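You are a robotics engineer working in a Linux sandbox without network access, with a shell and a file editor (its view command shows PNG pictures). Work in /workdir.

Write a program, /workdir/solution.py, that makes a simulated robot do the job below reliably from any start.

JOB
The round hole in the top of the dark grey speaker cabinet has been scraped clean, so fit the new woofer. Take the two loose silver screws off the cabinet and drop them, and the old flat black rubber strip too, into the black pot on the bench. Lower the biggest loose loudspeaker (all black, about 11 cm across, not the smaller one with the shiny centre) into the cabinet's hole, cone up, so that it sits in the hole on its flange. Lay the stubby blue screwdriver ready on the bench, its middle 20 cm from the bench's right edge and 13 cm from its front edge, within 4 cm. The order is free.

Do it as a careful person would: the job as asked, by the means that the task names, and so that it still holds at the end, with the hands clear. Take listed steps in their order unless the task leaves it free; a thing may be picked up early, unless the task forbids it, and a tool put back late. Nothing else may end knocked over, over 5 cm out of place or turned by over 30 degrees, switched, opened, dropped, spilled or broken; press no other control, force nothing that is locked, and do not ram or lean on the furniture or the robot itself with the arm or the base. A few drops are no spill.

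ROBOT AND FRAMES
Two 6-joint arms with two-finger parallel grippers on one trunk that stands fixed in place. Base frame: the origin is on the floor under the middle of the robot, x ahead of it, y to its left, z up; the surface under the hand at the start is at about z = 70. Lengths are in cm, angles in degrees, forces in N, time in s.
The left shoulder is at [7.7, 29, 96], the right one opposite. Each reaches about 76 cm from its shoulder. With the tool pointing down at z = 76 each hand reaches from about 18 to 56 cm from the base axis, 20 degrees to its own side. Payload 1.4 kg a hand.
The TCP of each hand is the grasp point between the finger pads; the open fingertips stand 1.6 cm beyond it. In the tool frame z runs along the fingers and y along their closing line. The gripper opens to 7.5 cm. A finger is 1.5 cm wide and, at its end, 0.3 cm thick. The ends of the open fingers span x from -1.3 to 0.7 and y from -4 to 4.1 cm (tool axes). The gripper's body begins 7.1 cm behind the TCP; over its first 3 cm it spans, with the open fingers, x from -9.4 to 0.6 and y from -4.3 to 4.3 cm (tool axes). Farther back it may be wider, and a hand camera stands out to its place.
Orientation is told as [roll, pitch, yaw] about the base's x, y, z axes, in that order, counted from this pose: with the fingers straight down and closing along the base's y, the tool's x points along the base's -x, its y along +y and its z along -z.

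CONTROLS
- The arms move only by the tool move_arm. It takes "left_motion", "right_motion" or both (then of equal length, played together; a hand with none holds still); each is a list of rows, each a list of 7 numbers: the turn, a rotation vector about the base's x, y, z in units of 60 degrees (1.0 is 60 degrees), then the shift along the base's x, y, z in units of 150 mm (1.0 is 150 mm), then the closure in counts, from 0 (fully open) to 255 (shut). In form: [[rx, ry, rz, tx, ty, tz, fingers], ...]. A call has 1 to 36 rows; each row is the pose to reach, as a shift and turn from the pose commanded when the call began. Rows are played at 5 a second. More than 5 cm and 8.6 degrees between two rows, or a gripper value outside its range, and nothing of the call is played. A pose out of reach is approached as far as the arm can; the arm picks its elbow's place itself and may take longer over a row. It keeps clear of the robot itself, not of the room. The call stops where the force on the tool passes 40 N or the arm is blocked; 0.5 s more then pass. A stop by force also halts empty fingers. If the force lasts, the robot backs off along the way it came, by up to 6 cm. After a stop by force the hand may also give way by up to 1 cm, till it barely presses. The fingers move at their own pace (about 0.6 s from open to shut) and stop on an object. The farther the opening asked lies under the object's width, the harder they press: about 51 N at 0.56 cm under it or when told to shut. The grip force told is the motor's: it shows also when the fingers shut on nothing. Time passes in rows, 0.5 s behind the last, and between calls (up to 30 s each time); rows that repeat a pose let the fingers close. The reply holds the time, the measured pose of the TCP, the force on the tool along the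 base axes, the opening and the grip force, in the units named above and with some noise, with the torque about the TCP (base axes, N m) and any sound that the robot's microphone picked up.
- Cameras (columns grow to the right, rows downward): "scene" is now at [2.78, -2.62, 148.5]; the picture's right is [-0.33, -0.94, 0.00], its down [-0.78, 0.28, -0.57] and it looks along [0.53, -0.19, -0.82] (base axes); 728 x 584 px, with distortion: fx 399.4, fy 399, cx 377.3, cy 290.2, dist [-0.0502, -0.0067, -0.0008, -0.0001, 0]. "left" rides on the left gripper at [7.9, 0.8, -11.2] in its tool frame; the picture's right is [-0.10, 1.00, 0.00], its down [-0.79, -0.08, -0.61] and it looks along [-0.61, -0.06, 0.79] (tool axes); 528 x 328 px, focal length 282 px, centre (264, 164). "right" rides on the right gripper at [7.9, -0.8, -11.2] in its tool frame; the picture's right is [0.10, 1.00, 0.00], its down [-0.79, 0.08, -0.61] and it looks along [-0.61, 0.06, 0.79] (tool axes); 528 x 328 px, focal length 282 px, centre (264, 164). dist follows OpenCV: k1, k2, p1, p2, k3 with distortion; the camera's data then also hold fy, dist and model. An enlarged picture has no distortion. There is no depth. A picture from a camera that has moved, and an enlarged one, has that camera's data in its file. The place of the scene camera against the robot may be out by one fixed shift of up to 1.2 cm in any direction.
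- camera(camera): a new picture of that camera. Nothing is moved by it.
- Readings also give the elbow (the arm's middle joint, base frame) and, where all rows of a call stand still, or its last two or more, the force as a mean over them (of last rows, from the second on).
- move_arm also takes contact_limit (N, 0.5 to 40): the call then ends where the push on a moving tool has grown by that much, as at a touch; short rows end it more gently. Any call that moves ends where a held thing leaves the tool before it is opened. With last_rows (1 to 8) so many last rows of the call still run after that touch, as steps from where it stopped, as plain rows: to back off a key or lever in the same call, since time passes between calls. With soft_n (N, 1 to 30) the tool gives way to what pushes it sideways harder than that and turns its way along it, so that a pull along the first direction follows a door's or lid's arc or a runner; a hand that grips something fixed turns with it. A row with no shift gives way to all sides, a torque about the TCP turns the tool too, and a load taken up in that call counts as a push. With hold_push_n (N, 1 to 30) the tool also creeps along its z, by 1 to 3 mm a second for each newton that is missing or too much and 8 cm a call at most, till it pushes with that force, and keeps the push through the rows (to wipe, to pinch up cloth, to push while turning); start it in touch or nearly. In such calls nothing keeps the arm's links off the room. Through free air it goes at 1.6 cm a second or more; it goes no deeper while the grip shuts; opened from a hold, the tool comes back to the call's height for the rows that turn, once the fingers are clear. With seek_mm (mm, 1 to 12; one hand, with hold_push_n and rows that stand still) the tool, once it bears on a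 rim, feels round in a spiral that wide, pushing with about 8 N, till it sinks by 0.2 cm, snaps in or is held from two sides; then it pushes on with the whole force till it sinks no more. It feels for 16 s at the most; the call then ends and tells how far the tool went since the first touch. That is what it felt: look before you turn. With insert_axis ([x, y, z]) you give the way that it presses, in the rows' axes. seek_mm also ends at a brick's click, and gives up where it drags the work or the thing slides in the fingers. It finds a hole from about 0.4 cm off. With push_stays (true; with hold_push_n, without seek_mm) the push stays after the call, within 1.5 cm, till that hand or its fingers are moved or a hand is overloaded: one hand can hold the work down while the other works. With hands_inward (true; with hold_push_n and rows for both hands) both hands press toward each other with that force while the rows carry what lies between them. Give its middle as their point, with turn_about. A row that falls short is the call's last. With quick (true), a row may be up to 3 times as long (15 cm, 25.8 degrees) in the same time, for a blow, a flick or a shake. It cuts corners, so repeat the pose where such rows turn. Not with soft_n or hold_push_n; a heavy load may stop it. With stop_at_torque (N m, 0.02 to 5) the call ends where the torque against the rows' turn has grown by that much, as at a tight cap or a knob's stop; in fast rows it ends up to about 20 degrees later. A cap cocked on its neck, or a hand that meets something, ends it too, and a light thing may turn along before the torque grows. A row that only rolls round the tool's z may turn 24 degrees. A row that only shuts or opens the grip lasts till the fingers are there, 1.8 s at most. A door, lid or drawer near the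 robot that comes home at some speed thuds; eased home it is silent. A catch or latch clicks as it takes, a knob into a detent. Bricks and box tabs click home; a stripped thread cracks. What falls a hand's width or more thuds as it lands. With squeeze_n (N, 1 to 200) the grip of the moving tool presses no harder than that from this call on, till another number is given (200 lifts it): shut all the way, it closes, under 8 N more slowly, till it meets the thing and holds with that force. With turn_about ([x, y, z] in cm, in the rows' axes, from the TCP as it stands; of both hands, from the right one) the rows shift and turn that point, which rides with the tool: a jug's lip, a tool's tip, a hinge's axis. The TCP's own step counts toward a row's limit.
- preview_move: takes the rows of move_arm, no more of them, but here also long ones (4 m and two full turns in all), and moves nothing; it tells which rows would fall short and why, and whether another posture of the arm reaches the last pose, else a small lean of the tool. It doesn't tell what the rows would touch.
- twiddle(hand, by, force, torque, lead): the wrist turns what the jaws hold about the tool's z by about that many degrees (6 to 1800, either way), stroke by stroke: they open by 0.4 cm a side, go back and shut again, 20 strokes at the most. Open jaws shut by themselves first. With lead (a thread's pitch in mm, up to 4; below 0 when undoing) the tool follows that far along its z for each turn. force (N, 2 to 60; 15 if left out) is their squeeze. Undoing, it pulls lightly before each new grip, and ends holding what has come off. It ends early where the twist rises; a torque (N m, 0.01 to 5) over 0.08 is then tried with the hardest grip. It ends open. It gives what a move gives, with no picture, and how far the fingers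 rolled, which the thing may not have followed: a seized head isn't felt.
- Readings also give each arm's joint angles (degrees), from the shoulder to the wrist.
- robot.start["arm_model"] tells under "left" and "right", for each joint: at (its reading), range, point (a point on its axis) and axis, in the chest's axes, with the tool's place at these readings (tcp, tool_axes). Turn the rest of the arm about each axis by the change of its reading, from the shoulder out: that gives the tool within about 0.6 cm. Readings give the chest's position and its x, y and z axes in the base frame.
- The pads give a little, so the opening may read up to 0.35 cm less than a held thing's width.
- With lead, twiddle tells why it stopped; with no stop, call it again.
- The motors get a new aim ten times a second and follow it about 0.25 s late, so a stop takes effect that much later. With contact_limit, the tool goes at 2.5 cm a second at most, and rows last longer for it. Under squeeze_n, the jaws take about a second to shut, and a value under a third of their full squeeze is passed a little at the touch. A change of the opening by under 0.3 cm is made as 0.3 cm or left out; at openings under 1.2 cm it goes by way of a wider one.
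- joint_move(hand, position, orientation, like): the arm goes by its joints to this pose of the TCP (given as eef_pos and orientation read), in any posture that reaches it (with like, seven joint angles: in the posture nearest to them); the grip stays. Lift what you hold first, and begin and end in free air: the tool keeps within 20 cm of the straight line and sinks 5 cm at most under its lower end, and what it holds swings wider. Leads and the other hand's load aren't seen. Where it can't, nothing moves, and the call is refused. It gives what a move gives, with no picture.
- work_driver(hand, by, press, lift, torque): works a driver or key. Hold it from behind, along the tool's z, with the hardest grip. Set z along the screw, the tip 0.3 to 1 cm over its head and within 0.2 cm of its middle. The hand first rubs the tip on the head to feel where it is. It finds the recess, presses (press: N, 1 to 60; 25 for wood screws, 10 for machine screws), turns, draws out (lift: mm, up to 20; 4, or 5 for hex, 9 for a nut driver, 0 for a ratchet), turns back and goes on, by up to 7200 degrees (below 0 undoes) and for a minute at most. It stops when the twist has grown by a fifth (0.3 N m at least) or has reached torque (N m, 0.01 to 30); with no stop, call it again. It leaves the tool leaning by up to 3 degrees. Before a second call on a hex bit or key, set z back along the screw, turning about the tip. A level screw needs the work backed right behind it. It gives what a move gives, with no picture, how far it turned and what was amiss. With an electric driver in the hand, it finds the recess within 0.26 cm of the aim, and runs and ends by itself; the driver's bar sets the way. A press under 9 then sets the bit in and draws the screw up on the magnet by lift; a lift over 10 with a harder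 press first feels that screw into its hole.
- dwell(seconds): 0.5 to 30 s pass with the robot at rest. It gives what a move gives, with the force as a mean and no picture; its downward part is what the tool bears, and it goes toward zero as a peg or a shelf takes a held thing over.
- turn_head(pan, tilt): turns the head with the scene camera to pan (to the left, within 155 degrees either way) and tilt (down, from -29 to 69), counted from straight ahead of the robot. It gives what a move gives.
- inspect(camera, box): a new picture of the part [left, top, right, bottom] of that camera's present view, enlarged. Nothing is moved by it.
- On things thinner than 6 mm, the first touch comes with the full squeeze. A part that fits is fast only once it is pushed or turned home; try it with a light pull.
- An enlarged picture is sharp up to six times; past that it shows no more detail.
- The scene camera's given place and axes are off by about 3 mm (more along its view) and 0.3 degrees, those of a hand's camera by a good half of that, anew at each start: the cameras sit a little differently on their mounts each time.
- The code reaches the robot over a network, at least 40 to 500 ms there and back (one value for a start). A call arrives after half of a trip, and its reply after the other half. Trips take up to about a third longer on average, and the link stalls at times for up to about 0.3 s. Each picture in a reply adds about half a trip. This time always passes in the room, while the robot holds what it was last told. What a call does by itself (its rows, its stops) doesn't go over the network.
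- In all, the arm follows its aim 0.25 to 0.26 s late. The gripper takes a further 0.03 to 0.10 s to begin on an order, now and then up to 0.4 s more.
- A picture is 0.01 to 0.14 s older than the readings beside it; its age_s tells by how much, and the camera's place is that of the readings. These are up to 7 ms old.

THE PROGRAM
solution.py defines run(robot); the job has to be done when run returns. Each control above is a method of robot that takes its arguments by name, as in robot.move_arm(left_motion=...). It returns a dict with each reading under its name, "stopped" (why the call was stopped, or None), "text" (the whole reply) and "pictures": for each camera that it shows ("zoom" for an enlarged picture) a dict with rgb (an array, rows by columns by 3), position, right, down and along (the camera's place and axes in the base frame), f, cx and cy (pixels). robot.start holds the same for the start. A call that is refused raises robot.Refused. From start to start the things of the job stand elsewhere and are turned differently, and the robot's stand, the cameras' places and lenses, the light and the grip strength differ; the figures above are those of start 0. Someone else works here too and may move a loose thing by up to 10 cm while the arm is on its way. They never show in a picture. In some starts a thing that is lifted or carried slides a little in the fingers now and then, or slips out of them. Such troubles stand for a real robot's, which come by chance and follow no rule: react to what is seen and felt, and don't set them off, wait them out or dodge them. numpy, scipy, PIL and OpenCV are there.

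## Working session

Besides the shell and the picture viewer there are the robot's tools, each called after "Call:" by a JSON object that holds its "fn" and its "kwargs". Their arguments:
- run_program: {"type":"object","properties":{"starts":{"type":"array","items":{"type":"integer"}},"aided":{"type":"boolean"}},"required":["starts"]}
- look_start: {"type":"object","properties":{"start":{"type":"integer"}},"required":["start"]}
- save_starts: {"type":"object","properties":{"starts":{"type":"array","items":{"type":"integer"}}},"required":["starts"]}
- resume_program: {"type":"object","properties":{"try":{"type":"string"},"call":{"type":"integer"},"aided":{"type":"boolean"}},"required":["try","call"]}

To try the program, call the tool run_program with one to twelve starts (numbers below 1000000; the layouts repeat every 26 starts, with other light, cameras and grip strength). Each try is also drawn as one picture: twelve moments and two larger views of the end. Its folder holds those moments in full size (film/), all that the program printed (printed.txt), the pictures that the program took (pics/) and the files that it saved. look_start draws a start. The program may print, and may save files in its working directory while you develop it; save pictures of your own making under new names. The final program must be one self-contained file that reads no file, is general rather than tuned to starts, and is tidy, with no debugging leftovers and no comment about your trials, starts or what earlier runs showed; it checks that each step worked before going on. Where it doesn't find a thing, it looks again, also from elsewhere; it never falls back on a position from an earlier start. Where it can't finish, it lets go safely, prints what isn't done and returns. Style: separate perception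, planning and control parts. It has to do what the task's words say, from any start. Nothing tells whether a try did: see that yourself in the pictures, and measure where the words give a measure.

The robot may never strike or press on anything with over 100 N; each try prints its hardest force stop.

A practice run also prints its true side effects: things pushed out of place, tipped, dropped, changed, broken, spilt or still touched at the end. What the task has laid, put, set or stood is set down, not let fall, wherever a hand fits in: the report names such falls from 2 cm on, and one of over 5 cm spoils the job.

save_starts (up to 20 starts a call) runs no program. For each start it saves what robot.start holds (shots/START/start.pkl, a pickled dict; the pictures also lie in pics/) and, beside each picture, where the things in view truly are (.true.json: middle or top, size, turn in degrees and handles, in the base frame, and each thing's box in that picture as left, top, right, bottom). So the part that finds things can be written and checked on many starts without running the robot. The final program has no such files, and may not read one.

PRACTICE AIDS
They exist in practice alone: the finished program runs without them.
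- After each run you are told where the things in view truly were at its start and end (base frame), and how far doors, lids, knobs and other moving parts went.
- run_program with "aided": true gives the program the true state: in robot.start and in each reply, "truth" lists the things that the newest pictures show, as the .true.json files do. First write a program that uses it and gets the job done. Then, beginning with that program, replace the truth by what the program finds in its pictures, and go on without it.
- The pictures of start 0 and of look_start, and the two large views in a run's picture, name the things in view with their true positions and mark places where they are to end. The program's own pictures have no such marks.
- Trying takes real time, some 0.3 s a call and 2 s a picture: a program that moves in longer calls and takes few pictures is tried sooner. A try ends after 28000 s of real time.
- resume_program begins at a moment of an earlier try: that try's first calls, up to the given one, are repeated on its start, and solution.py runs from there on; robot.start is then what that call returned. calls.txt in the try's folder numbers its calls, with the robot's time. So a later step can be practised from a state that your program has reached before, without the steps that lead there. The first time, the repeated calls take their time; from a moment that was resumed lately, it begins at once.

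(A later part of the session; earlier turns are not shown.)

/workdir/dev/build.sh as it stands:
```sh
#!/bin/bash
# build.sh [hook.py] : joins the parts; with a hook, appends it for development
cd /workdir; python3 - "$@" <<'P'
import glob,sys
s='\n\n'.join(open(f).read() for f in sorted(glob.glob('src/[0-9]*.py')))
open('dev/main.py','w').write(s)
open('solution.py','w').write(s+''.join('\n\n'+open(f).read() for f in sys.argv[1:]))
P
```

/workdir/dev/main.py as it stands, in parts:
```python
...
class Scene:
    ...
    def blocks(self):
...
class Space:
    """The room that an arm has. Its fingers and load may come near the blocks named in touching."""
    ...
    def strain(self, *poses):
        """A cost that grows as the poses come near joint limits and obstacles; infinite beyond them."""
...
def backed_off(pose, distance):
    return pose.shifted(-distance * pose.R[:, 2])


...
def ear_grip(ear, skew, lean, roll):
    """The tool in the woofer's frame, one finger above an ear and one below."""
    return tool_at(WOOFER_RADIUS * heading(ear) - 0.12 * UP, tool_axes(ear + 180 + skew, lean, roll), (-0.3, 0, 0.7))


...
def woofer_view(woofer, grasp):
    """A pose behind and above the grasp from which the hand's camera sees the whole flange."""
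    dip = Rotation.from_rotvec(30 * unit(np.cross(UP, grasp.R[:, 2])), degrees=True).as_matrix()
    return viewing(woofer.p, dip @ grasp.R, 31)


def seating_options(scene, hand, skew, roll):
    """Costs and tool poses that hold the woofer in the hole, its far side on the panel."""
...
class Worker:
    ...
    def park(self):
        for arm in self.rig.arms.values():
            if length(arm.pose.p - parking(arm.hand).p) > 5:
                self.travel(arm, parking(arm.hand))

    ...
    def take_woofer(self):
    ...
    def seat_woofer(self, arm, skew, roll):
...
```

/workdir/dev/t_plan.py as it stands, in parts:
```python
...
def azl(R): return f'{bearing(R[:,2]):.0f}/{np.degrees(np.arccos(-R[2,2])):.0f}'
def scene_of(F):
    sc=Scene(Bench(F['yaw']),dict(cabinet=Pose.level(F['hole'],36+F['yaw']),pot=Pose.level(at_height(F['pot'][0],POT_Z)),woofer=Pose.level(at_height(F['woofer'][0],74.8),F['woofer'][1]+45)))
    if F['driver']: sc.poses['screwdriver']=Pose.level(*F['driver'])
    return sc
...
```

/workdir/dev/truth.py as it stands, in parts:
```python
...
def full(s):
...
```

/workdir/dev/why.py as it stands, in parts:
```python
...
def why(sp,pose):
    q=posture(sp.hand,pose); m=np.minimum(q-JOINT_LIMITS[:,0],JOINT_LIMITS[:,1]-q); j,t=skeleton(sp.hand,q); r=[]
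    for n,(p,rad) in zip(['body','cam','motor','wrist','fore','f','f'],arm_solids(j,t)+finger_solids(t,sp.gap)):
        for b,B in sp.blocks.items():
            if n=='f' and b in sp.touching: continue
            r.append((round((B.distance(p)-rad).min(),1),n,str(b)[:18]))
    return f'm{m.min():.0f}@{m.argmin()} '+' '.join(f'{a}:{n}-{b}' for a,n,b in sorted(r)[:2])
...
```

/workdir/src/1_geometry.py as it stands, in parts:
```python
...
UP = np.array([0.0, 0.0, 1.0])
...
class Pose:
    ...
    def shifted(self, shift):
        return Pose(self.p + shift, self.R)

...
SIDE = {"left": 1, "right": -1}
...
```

```bash
cd /workdir; cat > dev/r_woofer.py <<'P'
def run(robot):
    w=Worker(robot)
    try:
        w.seat_woofer(*w.take_woofer()); w.park()
    except Failed as e: print(e)
P
bash dev/build.sh dev/hook.py dev/r_woofer.py; cat > /tmp/t.py <<'P'
import sys; sys.path.insert(0,'/workdir/dev')
from why import *
F=full(2); sc=scene_of(F); W=sc.poses['woofer']
for hand,roll in product(SIDE,(-90,90)):
    print(hand,roll,'seat',[(k,round(float(c),1),azl(s.R)) for k in range(-45,46,15) for c,s in [min(seating_options(sc,hand,k,roll),key=lambda o:o[0])] if np.isfinite(c)])
    sp=Space(hand,sc.blocks(),2.8,('woofer',))
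    for ear,skew in product(range(0,360,90),range(-45,46,15)):
        for lean in range(80,44,-5):
            g=W@ear_grip(ear,skew,lean,roll)
            if np.isfinite(sp.strain(g,backed_off(g,3))):
                print('   ',skew,azl(g.R),why(sp,g)[:22],'|v',why(sp,woofer_view(W,g))[:22],'|up',why(sp,g.shifted(10*UP))[:22]); break
P
python3 /tmp/t.py
```

```text
left -90 seat []
    45 -111/80 m23@4 1.4:body-bench 1 |v m42@4 9.9:cam-plate 12 |up m23@4 3.9:body-pot 5.2
    -45 -111/80 m27@4 1.4:body-bench 1 |v m42@4 9.9:cam-plate 12 |up m27@4 3.0:cam-plate 7.
    -30 -96/80 m11@3 1.4:body-bench 1 |v m51@4 5.9:cam-plate 9. |up m22@3 -0.4:cam-plate 6
left 90 seat []
    45 -111/80 m10@5 0.9:cam-pot 1.4: |v m-30@5 11.9:body-plate |up m10@5 6.6:cam-pot 8.7:
    -45 -111/80 m10@3 1.4:body-bench 1 |v m-30@5 11.9:body-plate |up m13@5 2.7:body-plate 3
right -90 seat [(-15, 3.6, '-85/80'), (0, 2.6, '-85/80'), (15, 2.6, '-85/80'), (30, 2.1, '-65/86'), (45, 2.0, '-65/86')]
    -45 159/45 m11@5 2.7:f-bench 3.5: |v m4@5 9.8:body-('foot', |up m-0@3 5.7:body-('foot'
    45 -111/45 m14@3 2.0:body-pot 2.7 |v m14@3 10.4:f-plate 11. |up m-1@3 8.7:body-pot 9.1
    -45 -111/50 m13@3 2.0:cam-plate 2. |v m10@3 10.7:f-plate 11. |up m-1@3 5.2:cam-plate 7.
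right 90 seat [(-45, 3.8, '35/80'), (-15, 6.1, '-5/80'), (0, 3.1, '0/80'), (15, 2.8, '5/80'), (30, 2.5, '5/80'), (45, 3.2, '5/80')]
    -45 159/45 m10@3 0.8:body-pot 2.7 |v m13@3 11.3:f-('foot',  |up m-4@3 5.8:cam-('foot',
    30 -126/45 m12@3 2.7:f-bench 3.3: |v m7@5 14.0:f-plate 15.2 |up m-3@3 11.8:body-pot 12
    45 -111/50 m8@5 2.7:f-bench 2.8:c |v m-1@5 13.6:f-plate 13. |up m-1@3 10.1:body-plate 
    -45 -111/55 m11@3 1.3:body-plate 2 |v m2@5 13.2:body-plate 1 |up m-3@3 3.1:body-plate 3
```

Call:
{"fn": "run_program", "kwargs": {"starts": [38,40], "aided": true}}

```text
start 38: the program ran to its end; ended at 72 s after 26 calls; force stops 0; side effects: new woofer is still touched; picture: runs/017_start38/film.png
truly, at the start (base frame, cm): black rubber strip middle [33.9, 19.9, 70.1], turned 128.0 degrees; new four-inch woofer middle [45.3, 0.0, 72.4], turned 92.0 degrees; round woofer hole top [68.8, -8.7, 82.3], turned -54.0 degrees; stubby screwdriver middle [46.7, -21.1, 71.6], turned -169.0 degrees; repair bench top top [61.5, 34.8, 70.0], turned -90.0 degrees; low black pot middle [51.0, 19.1, 74.3], turned 17.0 degrees; iron socket switch middle [27.2, -10.0, 61.1], turned to -12.0 degrees (shut -12.0, open 12.0); pink repair ticket middle [59.0, -3.8, 70.1], its own corners [[60.1, -0.2, 70.0], [55.3, -3.8, 70.0], [57.9, -7.4, 70.0], [62.7, -3.9, 70.0]], 100% lying open; right bench drawer middle [42.5, 18.0, 59.7], slid to 0.0 (shut 0.0, open 28.0)
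truly, at the end (base frame, cm): black rubber strip middle [33.9, 19.9, 70.1], turned 128.0 degrees; new four-inch woofer middle [65.9, 10.0, 92.8], turned 149.0 degrees; stubby screwdriver middle [46.7, -21.1, 71.6], turned -169.0 degrees; repair bench top top [61.5, 34.8, 70.0], turned -90.0 degrees; subwoofer cabinet middle [70.7, -7.3, 80.8], turned -54.0 degrees; terminal tag middle [66.4, 21.8, 75.1], turned -40.0 degrees; short cream wire middle [70.9, 20.1, 75.1], turned -90.0 degrees; three-inch woofer middle [69.9, 24.4, 76.7], turned -78.0 degrees; black speaker wire middle [70.9, 5.8, 72.4]; red speaker wire middle [70.9, 5.4, 72.3]; low black pot middle [51.0, 19.1, 74.3], turned 17.0 degrees; amplifier board middle [65.6, 29.7, 76.6], turned -90.0 degrees; pink repair ticket middle [59.0, -3.8, 70.1], its own corners [[60.1, -0.2, 70.0], [55.3, -3.8, 70.0], [57.9, -7.4, 70.0], [62.7, -3.9, 70.0]], 100% lying open; square speaker box middle [70.5, 25.3, 72.6], turned -90.0 degrees; small transformer middle [76.8, 29.2, 76.3], turned -132.0 degrees; small black driver middle [85.2, 20.5, 77.4], turned -110.0 degrees
truly, parts that move: iron socket switch turns from -12 (shut) to 12 (open) degrees: -12 at the start, -12 to -12 on the way, -12 at the end; right bench drawer slides from 0 (shut) to 280 (open) mm: 0 at the start, 0 to 0 on the way, 0 at the end; radio volume knob turns from 0 (shut) to 270 (open) degrees: 0 at the start, 0 to 0 on the way, 0 at the end; radio tuning knob turns from 0 (shut) to 270 (open) degrees: 0 at the start, 0 to 0 on the way, 0 at the end
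the right arm was stopped: stopped in row 25 (right hand): the arm was blocked; the commanded pose is now the measured one

start 40: the program ran to its end; ended at 114 s after 44 calls; force stops 0; side effects: none; picture: runs/017_start40/film.png
truly, at the start (base frame, cm): black rubber strip middle [35.2, 8.6, 70.1], turned 80.0 degrees; black pot top [46.7, 23.4, 70.4], turned 87.0 degrees; new four-inch woofer middle [26.8, -14.6, 72.4], turned -9.0 degrees; round woofer hole top [63.8, -8.7, 82.3], turned -54.0 degrees; stubby screwdriver middle [43.2, -20.1, 71.6], turned -72.0 degrees; low black pot middle [46.7, 23.4, 74.3], turned 87.0 degrees; terminal tag middle [61.4, 21.8, 75.1], turned -40.0 degrees; pink repair ticket middle [54.0, -3.8, 70.1], its own corners [[55.1, -0.2, 70.0], [50.3, -3.8, 70.0], [52.9, -7.4, 70.0], [57.7, -3.9, 70.0]], 100% lying open; amplifier board middle [60.6, 29.7, 76.6], turned -90.0 degrees; right bench drawer middle [37.5, 18.0, 59.7], slid to 0.0 (shut 0.0, open 28.0); subwoofer cabinet middle [65.7, -7.3, 80.8], turned -54.0 degrees; three-inch woofer middle [64.9, 24.4, 76.7], turned -78.0 degrees; radio volume knob middle [59.1, 41.0, 80.6], turned to 0.0 degrees (shut 0.0, open 270.0)
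truly, at the end (base frame, cm): black rubber strip middle [35.2, 8.6, 70.1], turned 80.0 degrees; old screw middle [65.7, 0.1, 87.6], turned -90.0 degrees; old screw middle [61.1, -2.1, 87.1], turned -75.0 degrees; new four-inch woofer middle [64.0, -8.7, 84.8], turned 65.0 degrees; stubby screwdriver middle [43.2, -20.1, 71.6], turned -72.0 degrees; repair bench top top [56.5, 34.8, 70.0], turned -90.0 degrees
truly, parts that move: right bench drawer slides from 0 (shut) to 280 (open) mm: 0 at the start, 0 to 0 on the way, 0 at the end; radio volume knob turns from 0 (shut) to 270 (open) degrees: 0 at the start, 0 to 0 on the way, 0 at the end; iron socket switch turns from -12 (shut) to 12 (open) degrees: -12 at the start, -12 to -12 on the way, -12 at the end; lighter key slides from 0 (shut) to 4 (open) mm: -0 at the start, -0 to -0 on the way, -0 at the end; radio tuning knob turns from 0 (shut) to 270 (open) degrees: 0 at the start, 0 to 0 on the way, 0 at the end; radio tone knob turns from 0 (shut) to 270 (open) degrees: 0 at the start, 0 to 0 on the way, 0 at the end
```

```bash
cd /workdir; wc -l src/*; cat src/1_geometry.py; cat src/4_control.py
```

```text
  212 src/1_geometry.py
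  397 src/2_perception.py
  264 src/3_planning.py
  145 src/4_control.py
  167 src/5_skills.py
 1185 total
"""Fit a woofer into a speaker cabinet and tidy the bench.

Lengths are in cm and angles in degrees, in the robot's base frame. The head
camera finds the things; before each grasp the hand's own camera measures them
again, so that errors in the arm's readings cancel out.

Parts: geometry, perception, planning, control, skills, the job.
"""
from dataclasses import dataclass, field, replace
from functools import lru_cache
from itertools import islice, product

import cv2
import numpy as np
from scipy import ndimage
from scipy.optimize import least_squares
from scipy.spatial.transform import Rotation

# Sizes of the things.
BENCH_Z = 70.0
CABINET_Z = BENCH_Z + 16.9           # the top panel; its frame is at the hole, x along the long side
CABINET_X = (-8.15, 12.9)
CABINET_HALF_WIDTH = 8.55
CABINET_FEET = [(x, y) for x in (-6.45, 11.05) for y in (-6.85, 6.85)]
FOOT_RADIUS, FOOT_HEIGHT = 1.6, 2.6
HOLE_RING = 5.5                      # radius of the pale ring round the hole
POT_Z, POT_RING = BENCH_Z + 8.5, 5.1
WOOFER_HEIGHT = 4.8                  # its frame is on top of the flange, x through an ear
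WOOFER_RADIUS, MAGNET_RADIUS, EAR_RADIUS, EYELET_RADIUS = 5.65, 3.4, 6.65, 6.05
STRIP_LENGTH = 7.9
DRIVER_RADIUS, DRIVER_HANDLE = 1.65, -2.4   # its frame is at its middle, x toward the blade
SCREW_HEAD = 1.3                     # height of an upright screw's head

# Where the screwdriver is to lie.
FROM_RIGHT_EDGE, FROM_FRONT_EDGE = 20.0, 13.0


class Failed(Exception):
    """A step did not work out; it may be tried again."""


# --------------------------------------------------------------------------
# Geometry
# --------------------------------------------------------------------------

UP = np.array([0.0, 0.0, 1.0])


def turn(axis, degrees):
    return Rotation.from_euler(axis, degrees, degrees=True).as_matrix()


def heading(degrees):
    return np.array([np.cos(np.radians(degrees)), np.sin(np.radians(degrees)), 0.0])


def bearing(vector):
    return float(np.degrees(np.arctan2(vector[1], vector[0])))


def wrap(degrees, period=360.0):
    return (degrees + period / 2) % period - period / 2


def length(vector):
    return np.linalg.norm(vector, axis=-1)


def unit(vector):
    return vector / length(vector)[..., None]


def at_height(point, z):
    return np.array([point[0], point[1], z], float)


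def circle(radius, count):
    return radius * np.array([heading(360 * k / count) for k in range(count)])


@dataclass(frozen=True, eq=False)
class Pose:
    """A place p and the axes R (as columns) of a frame."""
    p: np.ndarray
    R: np.ndarray

    @staticmethod
    def level(point, yaw=0.0):
        return Pose(np.array(point, float), turn("z", yaw))

    @property
    def yaw(self):
        return bearing(self.R[:, 0])

    @property
    def tilt(self):
        return float(np.degrees(np.arccos(np.clip(self.R[2, 2], -1, 1))))

    def apply(self, points):
        return np.asarray(points, float) @ self.R.T + self.p

    def local(self, points):
        return (np.asarray(points, float) - self.p) @ self.R

    def __matmul__(self, other):
        return Pose(self.apply(other.p), self.R @ other.R)

    def inverse(self):
        return Pose(-self.p @ self.R, self.R.T)

    def shifted(self, shift):
        return Pose(self.p + shift, self.R)

    def moved(self, step):
        """This pose after a step: a rotation vector in degrees, then a shift."""
        return Pose(self.p + step[3:], Rotation.from_rotvec(step[:3], degrees=True).as_matrix() @ self.R)

    def step_to(self, other):
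        return np.r_[Rotation.from_matrix(other.R @ self.R.T).as_rotvec(degrees=True), other.p - self.p]


def tool_axes(azimuth, lean, roll=0.0):
    """Axes of a tool that leans from straight down toward azimuth, then rolls about its fingers."""
    return turn("z", azimuth) @ turn("y", 180 - lean) @ turn("z", roll)


@dataclass(frozen=True, eq=False)
class Block:
    """An upright box whose top is centred on frame, widened all round by radius."""
    frame: Pose
    half_size: tuple = (0.0, 0.0)
    radius: float = 0.0
    depth: float = 200.0

    def distance(self, points):
        local = self.frame.local(points)
        beyond = abs(local[..., :2]) - self.half_size
        aside = length(beyond.clip(0)) + beyond.max(-1).clip(max=0) - self.radius
        above = np.maximum(local[..., 2], -self.depth - local[..., 2])
        return np.hypot(aside.clip(0), above.clip(0)) + np.maximum(aside, above).clip(max=0)


# --------------------------------------------------------------------------
# The robot's shape and kinematics. A solid is a pair (points, radius): their
# hull, thickened by the radius. A posture is the six joint angles: swing,
# shoulder, elbow, wrist pitch, wrist yaw, roll.
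# --------------------------------------------------------------------------

SIDE = {"left": 1, "right": -1}
PLATE = Block(Pose.level((4.8, 0.0, 86.2)), (12.0, 43.0), depth=5.4)     # the arms stand on it
PLATE_TOP = PLATE.frame.apply(np.array(list(product((-12, 0, 12), np.linspace(-43, 43, 23), (0,)))))
JOINT_LIMITS = np.array([(-148, 148), (-88, 118), (14, 175), (-88, 88), (-88, 88), (-118, 118)], float)
SHOULDER_OFFSET, UPPER_ARM, FOREARM, FOREARM_CRANK, WRIST_LINK = 2.0, 26.4, 25.22, 13.76, 7.4
WRIST = np.array([-4.4, 0.0, -16.63])      # these three in the tool frame
CAMERA = np.array([7.9, 0.0, -11.2])
FINGERTIP = np.array([0.0, 0.0, 1.6])
GRIPPER_BODY = np.array(list(product(np.linspace(-9.4, 0.6, 5), (-4.5, 0, 4.5), (-7.1, -10.0))))


def shoulder(hand):
    return np.array([6.0, 30.0 * SIDE[hand], 96.0])


def posture(hand, pose):
    """The posture for a tool pose; out of reach, the elbow comes out beyond its limit."""
    wrist = pose.apply(WRIST) - shoulder(hand)
    swing = bearing(wrist)
    pitch, yaw, roll = Rotation.from_matrix(turn("z", -swing) @ pose.R @ turn("y", -90)).as_euler("YZX")
    out = length(wrist[:2]) - SHOULDER_OFFSET - WRIST_LINK * np.cos(pitch)
    up = wrist[2] + WRIST_LINK * np.sin(pitch)
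    bend = np.arccos(np.clip((out ** 2 + up ** 2 - UPPER_ARM ** 2 - FOREARM ** 2) / (2 * UPPER_ARM * FOREARM), -1, 1))
    lift = np.arctan2(out, up) - np.arctan2(FOREARM * np.sin(bend), UPPER_ARM + FOREARM * np.cos(bend))
    return (np.degrees([0, lift, bend, pitch - lift - bend, yaw, roll])
            + (swing, 0, FOREARM_CRANK, 90 - FOREARM_CRANK, 0, 0))


def joint_margin(angles):
    return min((angles - JOINT_LIMITS[:, 0]).min(), (JOINT_LIMITS[:, 1] - angles).min())


def skeleton(hand, angles):
    """The places of the joints in a posture, and the tool's pose."""
    swing, lift, elbow, pitch, yaw, roll = angles
    slopes = np.radians([90, lift, lift + elbow - FOREARM_CRANK, lift + elbow + pitch])[:, None]
    links = np.c_[[SHOULDER_OFFSET, UPPER_ARM, FOREARM, WRIST_LINK]]
    joints = shoulder(hand) + np.cumsum(links * (np.sin(slopes) * heading(swing) + np.cos(slopes) * UP), 0)
    axes = (turn("z", swing) @ turn("YZX", (lift + elbow + pitch - 90, yaw, roll)) @ turn("y", 90))
    return joints, Pose(joints[-1] - axes @ WRIST, axes)


@lru_cache
def finger_points(gap, side):
    """Points on the edges of one wedge-shaped finger, in the tool frame."""
    points = []
    for z in (1.6, 0.8, 0.0, -0.8, -2.0, -3.4, -4.8, -6.2):
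        thickness = np.interp(-z, (-1.6, 0.8, 6.2), (0.3, 0.7, 2.6))
        for x, y in product(np.linspace(0.6, z - 2.0, 3), (0, thickness)):
            points.append((x, side * (gap / 2 + y), z))
    return np.array(points)


def finger_solids(tool, gap):
    return [(tool.apply(finger_points(gap, side)), 0.1) for side in (-1, 1)]


def arm_solids(joints, tool):
    """The gripper's body, the camera, the gripper's motor, the wrist and the forearm."""
    return [(tool.apply(GRIPPER_BODY), 0.2),
            (tool.apply([CAMERA, CAMERA - (4, 0, 1)]), 2.2),
            (tool.apply([WRIST + (0, 0, 4.5)]), 3.2),
            (np.linspace(joints[2], joints[3], 3), 4.3),
            (np.linspace(joints[1], joints[2], 6), 4.0)]
# --------------------------------------------------------------------------
# Control: moving the arms and taking pictures
# --------------------------------------------------------------------------

ROW_SHIFT, ROW_TURN = 3.6, 7.0
FRICTION_LAG = np.array([0.21, 0.62, 0.25, 0.23, 0.25, 0.27])    # by how much each joint trails its aim


class Arm:
    """One arm. Steps are reckoned from where it is, so what its soft joints sag stays made up for."""

    def __init__(self, rig, hand):
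        self.rig, self.hand = rig, hand
        self.asked_gap = FULL_GAP
        self.held_width = None
        self.lag = np.zeros(6)

    @property
    def pose(self):
        readings = self.rig.readings
        return Pose(np.array(readings[self.hand + "_eef_pos"], float),
                    turn("xyz", readings[self.hand + "_orientation"]) @ tool_axes(0, 0))

    @property
    def gap(self):
        return self.rig.readings[self.hand + "_finger_gap"]

    def solids(self):
        joints, _ = skeleton(self.hand, posture(self.hand, self.pose))
        return (finger_solids(self.pose, self.gap) + arm_solids(joints, self.pose)
                + [(np.array([joints[0] - 5 * UP, joints[1]]), 6.0)])

    def play(self, steps, **options):
        closure = 255 * (1 - self.asked_gap / FULL_GAP)
        rows = [[*map(float, step / (60, 60, 60, 15, 15, 15)), closure] for step in steps]
        stopped = self.rig.call("move_arm", **{self.hand + "_motion": rows}, **options)["stopped"]
        if self.held_width and self.gap < 0.4 * self.held_width:
            self.held_width = None
            raise Failed("it slipped out of the fingers")
        if stopped:
            raise Failed(f"the {self.hand} arm was stopped: {stopped}")

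    def follow(self, path, pace=1.0):
        """Pass through the poses, easing in and out of each call."""
        path = [self.pose, *path]
        steps = np.array([here.step_to(there) for here, there in zip(path, path[1:])])
        rows = np.cumsum(np.r_[0, np.maximum(length(steps[:, :3]) / ROW_TURN, length(steps[:, 3:]) / ROW_SHIFT)]) / pace

        def pose_at(row):
            share, index = np.modf(np.interp(row, rows, np.linspace(0, len(steps) - 1e-9, len(rows))))
            return path[int(index)].moved(share * steps[int(index)])

        stops = np.linspace(0, rows[-1], int(rows[-1] / 21) + 2)
        for first, last in zip(stops, stops[1:]):
            eased = (1 - np.cos(np.linspace(0, np.pi, int(np.pi / 2 * (last - first)) + 4))) / 2
            self.lead([pose_at(row) for row in first + (last - first) * eased])

    def lead(self, poses):
        """One call from the first pose through the others, each joint aimed ahead by its friction."""
        postures = [posture(self.hand, pose) for pose in poses]
        lags = [self.lag]
        for change in np.diff(postures, axis=0):
            lags.append((lags[-1] + (2 * change).clip(-0.6, 0.6)).clip(-FRICTION_LAG, FRICTION_LAG))
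        start, *aims = (skeleton(self.hand, angles + lag - self.lag)[1] for angles, lag in zip(postures, lags))
        expected = posture(self.hand, self.pose) + postures[-1] - postures[0]
        self.play([start.step_to(aim) for aim in aims])
        self.lag = (lags[-1] + expected - posture(self.hand, self.pose)).clip(-FRICTION_LAG, FRICTION_LAG)

    def shift(self, vector, pace=0.4):
        self.follow([self.pose.shifted(vector)], pace)

    def settle(self, goal, tolerance, tries=4):
        """Work off what friction has left between the tool and goal."""
        for _ in range(tries):
            error = self.pose.step_to(goal)
            if length(error[3:]) < tolerance and length(error[:3]) < 3:
                break
            self.follow([self.pose.moved(0.7 * error)], 0.4)

    def move(self, goal, tolerance, pace=0.4, tries=4):
        self.follow([goal], pace)
        self.settle(goal, tolerance, tries)

    def touch(self):
        """Creep along the fingers till they rest on something."""
        self.play(np.zeros((12, 6)), hold_push_n=2)

    def open(self, gap):
        self.asked_gap, self.held_width = gap, None
        self.play(np.zeros((2, 6)))

    def grip(self, thinnest, thickest):
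        """Shut the fingers on something of the given width."""
        self.asked_gap = 0.0
        self.play(np.zeros((3, 6)))
        if not thinnest <= self.gap <= thickest:
            raise Failed(f"the fingers shut to {self.gap} cm")
        self.held_width = self.gap


class Rig:
    """The robot with its arms, cameras and latest readings."""

    def __init__(self, robot):
        self.robot, self.readings = robot, dict(robot.start)
        self.arms = {hand: Arm(self, hand) for hand in SIDE}
        self.wide_views = {}

    def call(self, control, **arguments):
        try:
            reply = getattr(self.robot, control)(**arguments)
        except self.robot.Refused as refusal:
            raise Failed(f"{control} was refused: {refusal}") from refusal
        self.readings.update(reply)
        return reply

    def turn_head(self, pan, tilt):
        if length(np.subtract(self.readings["head pan, tilt"], (pan, tilt))) > 1:
            self.call("turn_head", pan=pan, tilt=tilt)
            self.wide_views.pop("scene", None)

    def mount(self, camera):
        return self.arms[camera].pose if camera in self.arms else Pose.level((0, 0, 0))

    def view(self, camera, picture, enlarged):
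        if camera in self.arms:
            return View(picture, self.arms[camera].solids()[:3] + [(PLATE_TOP, 0.5)], (3.0, 1.0))
        solids = [solid for arm in self.arms.values() for solid in arm.solids()]
        return View(picture, solids + [(PLATE_TOP, 1.0)], (0.3, 0.7 if enlarged else 0.01))

    def look(self, camera):
        view = self.view(camera, self.call("camera", camera=camera)["pictures"][camera], enlarged=False)
        self.wide_views[camera] = view, self.mount(camera)
        return view

    def look_closely(self, camera, point, reach):
        """An enlarged view of what lies within reach of point."""
        if camera not in self.wide_views:
            self.look(camera)
        wide, mount = self.wide_views[camera]
        point = mount.apply(self.mount(camera).local(point))
        half = wide.size * np.clip(reach * wide.scale(point) / wide.size[1], 1 / 12, 1 / 2)
        middle = np.nan_to_num(wide.project(point)).clip(half, wide.size - half)
        box = [int(edge) for edge in (*(middle - half), *(middle + half))]
        return self.view(camera, self.call("inspect", camera=camera, box=box)["pictures"]["zoom"], enlarged=True)
```

```bash
cd /workdir; cat src/2_perception.py
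```

```text
# --------------------------------------------------------------------------
# Perception: from pictures to poses
# --------------------------------------------------------------------------

LIGHT, COOL, GREEN = range(3)   # channels: log brightness, log blue over red, log green over red


class View:
    """A picture with its camera. Whatever lies behind the given solids is masked out.

    doubts tells by how much things may seem tilted, and too high or low,
    because the camera is not quite where it is said to be.
    """

    def __init__(self, picture, solids, doubts):
        self.tilt_doubt, self.height_doubt = doubts
        self.origin = np.array(picture["position"], float)
        self.axes = np.array([picture[name] for name in ("right", "down", "along")], float)
        self.focal = np.array([picture["f"], picture.get("fy", picture["f"])])
        self.centre = np.array([picture["cx"], picture["cy"]])
        self.distortion = np.array(picture.get("dist", np.zeros(5)), float)
        self.rgb = np.asarray(picture["rgb"], np.float32)
        self.size = np.array(self.rgb.shape[1::-1])
        self.hidden = np.zeros(self.rgb.shape[:2], np.uint8)
        for points, radius in solids:
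            pixels = self.project(points[:, None] + circle(radius, 8) @ self.axes).reshape(-1, 2)
            pixels = pixels[np.isfinite(pixels[:, 0])].clip(-30000, 30000)
            if len(pixels) > 2:
                cv2.fillConvexPoly(self.hidden, cv2.convexHull(pixels.astype(np.int32)), 1)

    def project(self, points):
        """Pixels of points; NaN for those behind the camera."""
        x, y, z = np.moveaxis((np.asarray(points, float) - self.origin) @ self.axes.T, -1, 0)
        z = np.where(z > 0.5, z, np.nan)
        x, y = x / z, y / z
        k1, k2, p1, p2, k3 = self.distortion
        r2 = np.minimum(x * x + y * y, 2.5)
        radial = 1 + r2 * (k1 + r2 * (k2 + r2 * k3))
        bent = (x * radial + 2 * p1 * x * y + p2 * (r2 + 2 * x * x),
                y * radial + 2 * p2 * x * y + p1 * (r2 + 2 * y * y))
        return np.stack(bent, -1) * self.focal + self.centre

    def rays(self, pixels):
        flat = (np.asarray(pixels, float) - self.centre) / self.focal
        flat = cv2.undistortPoints(flat.reshape(-1, 1, 2), np.eye(3), self.distortion).reshape(flat.shape)
        return unit(flat @ self.axes[:2] + self.axes[2])

    def onto(self, point, z):
        """Where the line of sight to point is at height z."""
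        return self.origin + (point - self.origin) * (z - self.origin[2]) / (point[2] - self.origin[2])

    def scale(self, point):
        """Pixels per cm at point."""
        return self.focal[0] / max((point - self.origin) @ self.axes[2], 1.0)

    def channels(self, blur):
        red, green, blue = np.moveaxis(cv2.GaussianBlur(self.rgb, (0, 0), max(blur, 0.5)) + 6, -1, 0)
        image = np.log(np.dstack([(red + green + blue) / 3, blue / red, green / red]))
        image[self.hidden > 0] = np.nan
        return image

    def plan(self, frame, reach, cell):
        """The channels on a square grid in the xy plane of frame, indexed [x, y], and the grid's points."""
        steps = cell * np.arange(-round(reach / cell), round(reach / cell) + 1)
        points = frame.apply(np.stack(np.meshgrid(steps, steps, [0.0], indexing="ij"), -1)[:, :, 0])
        return sample(self.channels(0.4 * cell * self.scale(frame.p)), self.project(points)), points


def sample(image, pixels):
    """Values of image at a two-dimensional array of pixels; NaN outside it."""
    pixels = np.nan_to_num(pixels, nan=-9.0).clip(-9, 9999).astype(np.float32)
    return cv2.remap(image, pixels, None, cv2.INTER_LINEAR, borderValue=(np.nan,) * 3)


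def woody(plan):
    """Which cells of a plan have the colour of the bench's wood."""
    warm = plan[..., COOL] < -0.2
    hue = plan[..., GREEN] - 0.3 * plan[..., COOL]
    usual = hue[warm & (abs(hue) < 0.12)]
    return warm & (abs(hue - (np.median(usual) if usual.size else 0)) < 0.06)


@dataclass(frozen=True)
class Pattern:
    """How a thing looks in a plane, at height z if the plane is level.

    A probe is (channel, contrast, spot, places beside it): the spot exceeds
    all those places by the contrast. The look repeats after a turn by period.
    """
    z: float
    period: float
    probes: list
    least_score: float = 0.6
    cell: float = 0.25


def ring_pattern(z, radius):
    return Pattern(z, 0, [(LIGHT, 0.3, radius * u, [(radius - 0.9) * u, (radius + 0.9) * u])
                          for u in circle(1, 28)[:, :2]]
                   + [(LIGHT, 0.7, radius * u, [0.6 * radius * u]) for u in circle(1, 20)[:, :2]], 0.5)


HOLE = ring_pattern(CABINET_Z, HOLE_RING)
POT = ring_pattern(POT_Z, POT_RING)
WOOFER = Pattern(BENCH_Z + WOOFER_HEIGHT, 0,
                 [(COOL, 0.35, r * u, [6.5 * u]) for u in circle(1, 24)[:, :2] for r in (3.0, 5.0)], 0.5, 0.4)
STRIP = Pattern(BENCH_Z + 0.2, 180,
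                [(COOL, 0.35, (x, 0), [(x, -1.2), (x, 1.2)]) for x in np.linspace(-3.2, 3.2, 9)]
                + [(COOL, 0.35, (3.3 * end, 0), [(4.6 * end, 0)]) for end in (-1, 1)])
DRIVER = Pattern(BENCH_Z + DRIVER_RADIUS + 0.3, 360,
                 [(COOL, 0.35, (x, y), [(-2.0, y)]) for x in (-4.1, 0.15) for y in (-0.7, 0, 0.7)]
                 + [(COOL, 0.8, (x, 0), [(x, -2.6), (x, 2.6), (end, 0.8), (end, -0.8)])
                    for x, end in ((-4.1, -5.6), (0.15, 1.8))]
                 + [(COOL, 0.3, (-2.0, y), [(-2.0, 2.4 * y)]) for y in (-1.1, 1.1)]
                 + [(COOL, 0.2, (x, 0), [(x, -0.9), (x, 0.9)]) for x in (1.8, 2.8, 3.8)])
SCREW = Pattern(0.3, 360,   # the head at the origin, the shank along x
                [(LIGHT, 0.5, (0, y), [(0, -0.58), (0, 0.58), (-0.6, 0)]) for y in (-0.18, 0, 0.18)]
                + [(LIGHT, 0.35, (x, 0), [(x, -0.4), (x, 0.4)]) for x in (0.55, 0.7, 0.85)], 0.55, 0.07)


def match(view, pattern, frame, reach, allowed=None, yaws=None):
    """Poses in the xy plane of frame, within reach, at which the pattern shows; best first.

    allowed(plan, points) may rule out places.
    """
    cell = pattern.cell
    margin = 2 + round(max(length(np.array(probe[3])).max() for probe in pattern.probes) / cell)
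    plan, points = view.plan(frame, reach + margin * cell, cell)
    layers, core = np.moveaxis(plan, -1, 0).copy(), np.s_[margin:-margin, margin:-margin]
    size = len(points) - 2 * margin
    if yaws is None:
        yaws = np.arange(0, pattern.period or 1, 7.5)
    scores = np.zeros((len(yaws), size, size), np.float32)

    def around(channel, offset):
        i, j = margin + np.rint(offset / cell).astype(int)
        return layers[channel, i:i + size, j:j + size]

    for score, yaw in zip(scores, yaws):
        spin = turn("z", yaw)[:2, :2]
        for channel, contrast, spot, beside in pattern.probes:
            excess = around(channel, spin @ spot) - np.max([around(channel, spin @ b) for b in beside], axis=0)
            score += np.where(np.isnan(excess), 0.3, np.tanh(1.5 * excess / contrast).clip(-0.3))
    scores /= len(pattern.probes)
    if allowed:
        scores *= allowed(plan, points)[core]

    points = points[core]
    while scores.max() > pattern.least_score:
        k, i, j = np.unravel_index(scores.argmax(), scores.shape)
        close = length(points - points[i, j]) < max(0.8 * margin * cell, 1.3)
        turns = wrap(yaws - yaws[k], pattern.period or 360)
        weight = (scores[:, close] - scores[k, i, j] + 0.08).clip(0) * (abs(turns) < 30)[:, None]
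        weight /= weight.sum()
        yield Pose(weight.sum(0) @ points[close], frame.R @ turn("z", yaws[k] + weight.sum(1) @ turns))
        scores[:, close] = 0


def find_on_bench(view, pattern, near, reach, area=None):
    """Level poses at which the pattern shows with bare wood about it; best first."""
    def allowed(plan, points):
        wood, seen = (ndimage.uniform_filter(cells.astype(float), round(16 / pattern.cell))
                      for cells in (woody(plan), np.isfinite(plan[..., LIGHT])))
        return (wood > (0.25 if pattern is WOOFER else 0.4) * seen) & (area(points) if area else True)

    return match(view, pattern, Pose.level(at_height(near, pattern.z)), reach, allowed)


@dataclass
class Bench:
    """The bench's axes (x toward its back, y to its left) and where on them its edges lie."""
    yaw: float
    edges: dict = field(default_factory=dict)

    def inward(self, edge):
        return heading(self.yaw + {"front": 0, "right": 90}[edge])

    def point(self, from_front, from_right):
        return (BENCH_Z * UP + (self.edges["front"] + from_front) * self.inward("front")
                + (self.edges["right"] + from_right) * self.inward("right"))


def bench_yaw(view, near):
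    """The direction from the robot across the bench, square to the wood's grain."""
    plan, _ = view.plan(Pose.level(at_height(near, BENCH_Z)), 22, 0.2)
    bare = ndimage.binary_erosion(ndimage.median_filter(woody(plan), 5), iterations=5)
    slope_x, slope_y = np.gradient(plan[..., LIGHT])
    slopes = np.nan_to_num(slope_x + 1j * slope_y)[bare]
    return float(np.degrees(np.angle(np.sum(slopes ** 2 / (abs(slopes) + 0.01)))) / 2)


def find_edge(view, near, inward, reach, yaw_doubt):
    """A pose on the longest straight edge where the wood ends, x pointing onto the wood; or None."""
    best, best_support, cell = None, 7.0, 0.25
    for yaw in bearing(inward) + np.arange(-yaw_doubt, yaw_doubt + 0.1, 0.75):
        plan, points = view.plan(Pose.level(at_height(near, BENCH_Z), yaw), reach, cell)
        band = cv2.blur(np.nan_to_num(plan), (5, 3))
        unseen = ndimage.maximum_filter(np.isnan(plan[..., LIGHT]), (15, 7))
        wood = np.roll(ndimage.uniform_filter(woody(plan).astype(float), (12, 5)), -8, 0) > 0.7
        drop = np.roll(band, -2, 0) - np.roll(band, 2, 0)
        lasting = np.roll(band, -5, 0) - np.roll(band, 5, 0)
        votes = np.tanh(np.minimum(drop[..., LIGHT], 2 * lasting[..., LIGHT]) / 0.25).clip(0)
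        votes = (votes - 0.3) * (wood & ~unseen)
        row = 15 + votes[15:-15].sum(1).argmax()
        if votes[row].sum() * cell > best_support:
            best_support = votes[row].sum() * cell
            best = Pose.level(np.average(points[row], 0, votes[row].clip(0)), yaw)
    return best


def fit_pose(prior, errors, doubts, guess):
    """The pose that makes errors(pose) small, ignoring stray ones.

    doubts tells by how much its tilt, yaw and height may differ from prior's.
    """
    tilt, yaw, height = doubts
    result = least_squares(lambda step: np.r_[errors(prior.moved(step)), step / (tilt, tilt, yaw, 5, 5, height)],
                           prior.step_to(guess), loss="soft_l1", x_scale=[5, 5, 5, 1, 1, 1], max_nfev=40)
    return prior.moved(result.x)


def fit_ring(view, prior, radius, reach=1.4):
    """The pose of a pale ring that shows within reach of prior, or None."""
    scale, outward = view.scale(prior.p), circle(1, 60)
    flattening = max(abs(unit(view.origin - prior.p) @ prior.R[:, 2]), 0.15)
    light = view.channels(0.1 * scale * flattening)[..., LIGHT].copy()

    shifts = np.array(list(product(np.arange(-reach, reach, 0.16), np.arange(-reach, reach, 0.16 * flattening))))
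    pose, most = None, 0
    for tilt in view.tilt_doubt * np.arange(-2, 3):
        tilted = prior.moved(np.r_[tilt * unit(np.cross(UP, view.origin - prior.p)), 0, 0, 0])
        inner, middle, outer = (sample(light, view.project(tilted.apply(r * outward)) + scale * shifts[:, None])
                                for r in (radius - 0.8, radius, radius + 0.8))
        support = np.nan_to_num(np.tanh((middle - np.maximum(inner, outer)) / 0.3)).clip(0).sum(1)
        if support.max() >= most:
            pose, most = tilted.shifted(shifts[support.argmax()] @ view.axes[:2]), support.max()

    for window in (1.0, 0.6, 0.4):
        offsets = np.arange(-window - 0.5, window + 0.51, 0.05)
        pixels = view.project(pose.apply(outward[:, None] * (radius + offsets)[:, None]))
        across = sample(light, pixels)
        ridge = np.nan_to_num(across[:, 10:-10] - np.maximum(across[:, :-20], across[:, 20:]))
        seen = ridge.max(1) > 0.12
        if seen.sum() < 22:
            return None
        weight = (ridge - 0.5 * ridge.max(1, keepdims=True)).clip(0)[seen]
        found = (np.nan_to_num(pixels[seen, 10:-10]) * weight[..., None]).sum(1) / weight.sum(1, keepdims=True)
        ring = view.project(pose.apply(radius * outward))
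        normals = unit(np.roll(ring, 1, 0) - np.roll(ring, -1, 0))[seen, ::-1] * (1, -1)

        def errors(trial):
            misses = view.project(trial.apply(radius * outward[seen])) - found
            return np.nan_to_num((misses * normals).sum(1) / (0.07 * scale), nan=9.0)

        pose = fit_pose(prior, errors, (view.tilt_doubt, 0.01, view.height_doubt), pose)
    return pose if (abs(errors(pose)) < 1.3).sum() >= max(22, 0.7 * seen.sum()) else None


def find_ring(view, pattern, radius, near, reach):
    """The pose of a pale ring within reach of the pose near, turned like it; or None."""
    for rise in (0, -view.height_doubt, view.height_doubt):
        for rough in match(view, pattern, Pose.level(at_height(near.p, pattern.z + rise), near.yaw), reach):
            pose = fit_ring(view, rough, radius)
            if pose and pose.tilt < 12 and abs(pose.p[2] - pattern.z) < 3.5:
                return pose
    return None


def cabinet_yaw(view, hole):
    """The turn about the hole at which the cabinet's outline and dark feet fit best."""
    image = view.channels(0.07 * view.scale(hole))
    outline = [((x, side * CABINET_HALF_WIDTH, 0.2), (0, side, 0))
               for x in np.linspace(-4, 8.5, 12) for side in (-1, 1)]
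    outline += [((x, y, 0.2), (np.sign(x), 0, 0)) for x in CABINET_X for y in np.linspace(-4.5, 4.5, 12)]
    edge, outward = np.moveaxis(np.array(outline, float), 1, 0)
    feet = np.array([[(x, y, 0.3) for x, y in CABINET_FEET]])
    panel = np.nanmedian(sample(image, view.project(hole + circle(6.8, 40)[None]))[..., LIGHT])

    def score(yaw):
        pose = Pose.level(hole, yaw)
        inside, outside = sample(image, view.project(pose.apply([edge - 0.3 * outward, edge + 0.3 * outward])))
        darkness = panel - sample(image, view.project(pose.apply(feet)))[..., LIGHT]
        return (np.nan_to_num(np.tanh(length(inside - outside) / 0.4)).mean()
                + 0.5 * np.nan_to_num(np.tanh(darkness / 0.4)).mean())

    return max(np.arange(0, 360, 1.5), key=score)


def ring_kernel(inner, outer, cell):
    steps = cell * np.arange(-round(outer / cell), round(outer / cell) + 1)
    radii = np.hypot(*np.meshgrid(steps, steps))
    kernel = ((inner <= radii) & (radii <= outer)).astype(np.float32)
    return kernel / kernel.sum()


def eyelet_spots(view, plane, grey):
    """Places and strengths of the small pale rings on an even, grey ground in a plane."""
    cell = 0.05
    plan, points = view.plan(plane, 10, cell)
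    plan = np.nan_to_num(plan - grey, nan=2.0)
    ring, ground = ring_kernel(0.12, 0.26, cell), ring_kernel(0.34, 0.48, cell)
    around = cv2.filter2D(plan, -1, ground)
    uneven = cv2.filter2D(plan[..., LIGHT] ** 2, -1, ground) - around[..., LIGHT] ** 2
    paler = np.tanh(cv2.morphologyEx(plan[..., LIGHT], cv2.MORPH_TOPHAT, np.ones((13, 13), np.uint8)) / 0.35)
    shape = cv2.filter2D(paler, -1, ring) - cv2.filter2D(paler, -1, ground)
    strength = (shape - 0.5 * np.sqrt(uneven.clip(0)) - length(around[..., COOL:])
                - (abs(around[..., LIGHT]) - 0.5).clip(0))
    peaks = (shape == cv2.dilate(shape, np.ones((11, 11), np.uint8))) & (strength > 0.1)
    slopes = np.stack(np.gradient(shape), -1)[peaks]
    bends = np.stack([ndimage.correlate1d(shape, (-1, 2, -1), axis) for axis in (0, 1)], -1)[peaks]
    return points[peaks] + cell * slopes / (bends + 1e-6) @ plane.R[:, :2].T, strength[peaks]


def fit_woofer(view, prior, yaw_reach=45, tilt_doubt=None):
    """The woofer's pose near prior from the silver eyelets in at least three of its ears, or None."""
    doubts = (tilt_doubt or view.tilt_doubt, 30, view.height_doubt)
    eyelets, scale = circle(EYELET_RADIUS, 4), view.scale(prior.p)
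    image = view.channels(0.1 * scale)

    def colours(pose, radii):
        values = sample(image, view.project(pose.apply([circle(radius, 36) for radius in radii]))).reshape(-1, 3)
        return values[np.isfinite(values[:, LIGHT])]

    cone = colours(prior, (2.0, 3.0, 4.0))
    if len(cone) < 30:
        return None
    grey = np.median(cone, axis=0)
    spots, strengths = eyelet_spots(view, prior, grey)
    spots, guesses = view.project(spots), {}
    for spin in np.arange(-yaw_reach, yaw_reach + 1, 3.0):
        turned = prior @ Pose.level((0, 0, 0), spin)
        gaps = spots[:, None] - np.nan_to_num(view.project(turned.apply(eyelets)), nan=-999.0)
        for shift in gaps[length(gaps) < 3.2 * scale]:
            merit = strengths[:, None] * (1 - (length(gaps - shift) / (0.9 * scale)) ** 2)
            chosen = tuple(np.where(merit.max(0) > 0, merit.argmax(0), -1))
            if chosen.count(-1) <= 1:
                guesses[chosen] = turned

    best, best_merit = None, 0.4
    for chosen, guess in guesses.items():
        used = np.array(chosen) >= 0
        found = np.array(chosen)[used]

        def errors(trial):
            misses = view.project(trial.apply(eyelets[used])) - spots[found]
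            return np.nan_to_num(misses, nan=999.0).ravel() / (0.025 * scale)

        pose = fit_pose(guess, errors, doubts, guess)
        strain = np.sum(np.r_[errors(pose) / 3, guess.step_to(pose)[[0, 1, 2, 5]] / (doubts[0], *doubts)] ** 2)
        rim = length((colours(pose, (4.4, 5.3)) - grey) * (0.2, 1, 1))
        merit = strengths[found].sum() - 0.02 * strain - 2 * np.mean(rim > 0.2)
        if merit > best_merit:
            best, best_merit = pose, merit
    return best


def find_woofer(view, near):
    rough = next(find_on_bench(view, WOOFER, near, 3), None)
    pose = rough and fit_woofer(view, rough)
    return pose if pose and pose.tilt < 12 and length(pose.p - rough.p) < 4 else None


@dataclass(frozen=True, eq=False)
class Screw:
    """The middle of a screw's head, the height of what it rests on, and whether it stands on its tip."""
    head: np.ndarray
    ground: float
    upright: bool


def find_screws(view, surface, reach, allowed):
    """The screws on a surface. One that stands looks like one that lies with its tip toward the camera."""
    screws = []
    for pose in match(view, SCREW, surface.shifted(SCREW.z * UP), reach, allowed):
        upright = abs(wrap(pose.yaw - bearing(view.origin - pose.p))) < 12
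        head = view.onto(pose.p, surface.p[2] + SCREW_HEAD) if upright else pose.p
        screws.append(Screw(head, surface.p[2], upright))
    return screws


def screws_on_cabinet(view, cabinet):
    def pale_on_panel(plan, points):
        x, y, _ = np.moveaxis(cabinet.local(points), -1, 0)
        panel = ((CABINET_X[0] + 0.5 < x) & (x < CABINET_X[1] - 0.5) & (abs(y) < CABINET_HALF_WIDTH - 0.5)
                 & (np.hypot(x, y) > HOLE_RING + 0.6))
        light, cool, _ = np.moveaxis(plan - np.nanmedian(plan[panel], axis=0), -1, 0)
        return panel & (cv2.blur(light, (5, 5)) > 0.35) & (cool > -0.4)

    return find_screws(view, cabinet @ Pose.level((np.mean(CABINET_X), 0, 0)), 10.5, pale_on_panel)


def sight_screw(view, head, reach):
    """Where an upright screw's head is, seen from the side, if it is as far away as head; or None."""
    sight = unit(at_height(view.origin - head, 0))
    facing = Pose(head, np.c_[-UP, np.cross(UP, sight), sight])
    pose = next(match(view, SCREW, facing, reach, yaws=np.array([-6.0, 0.0, 6.0])), None)
    return pose and pose.p
```

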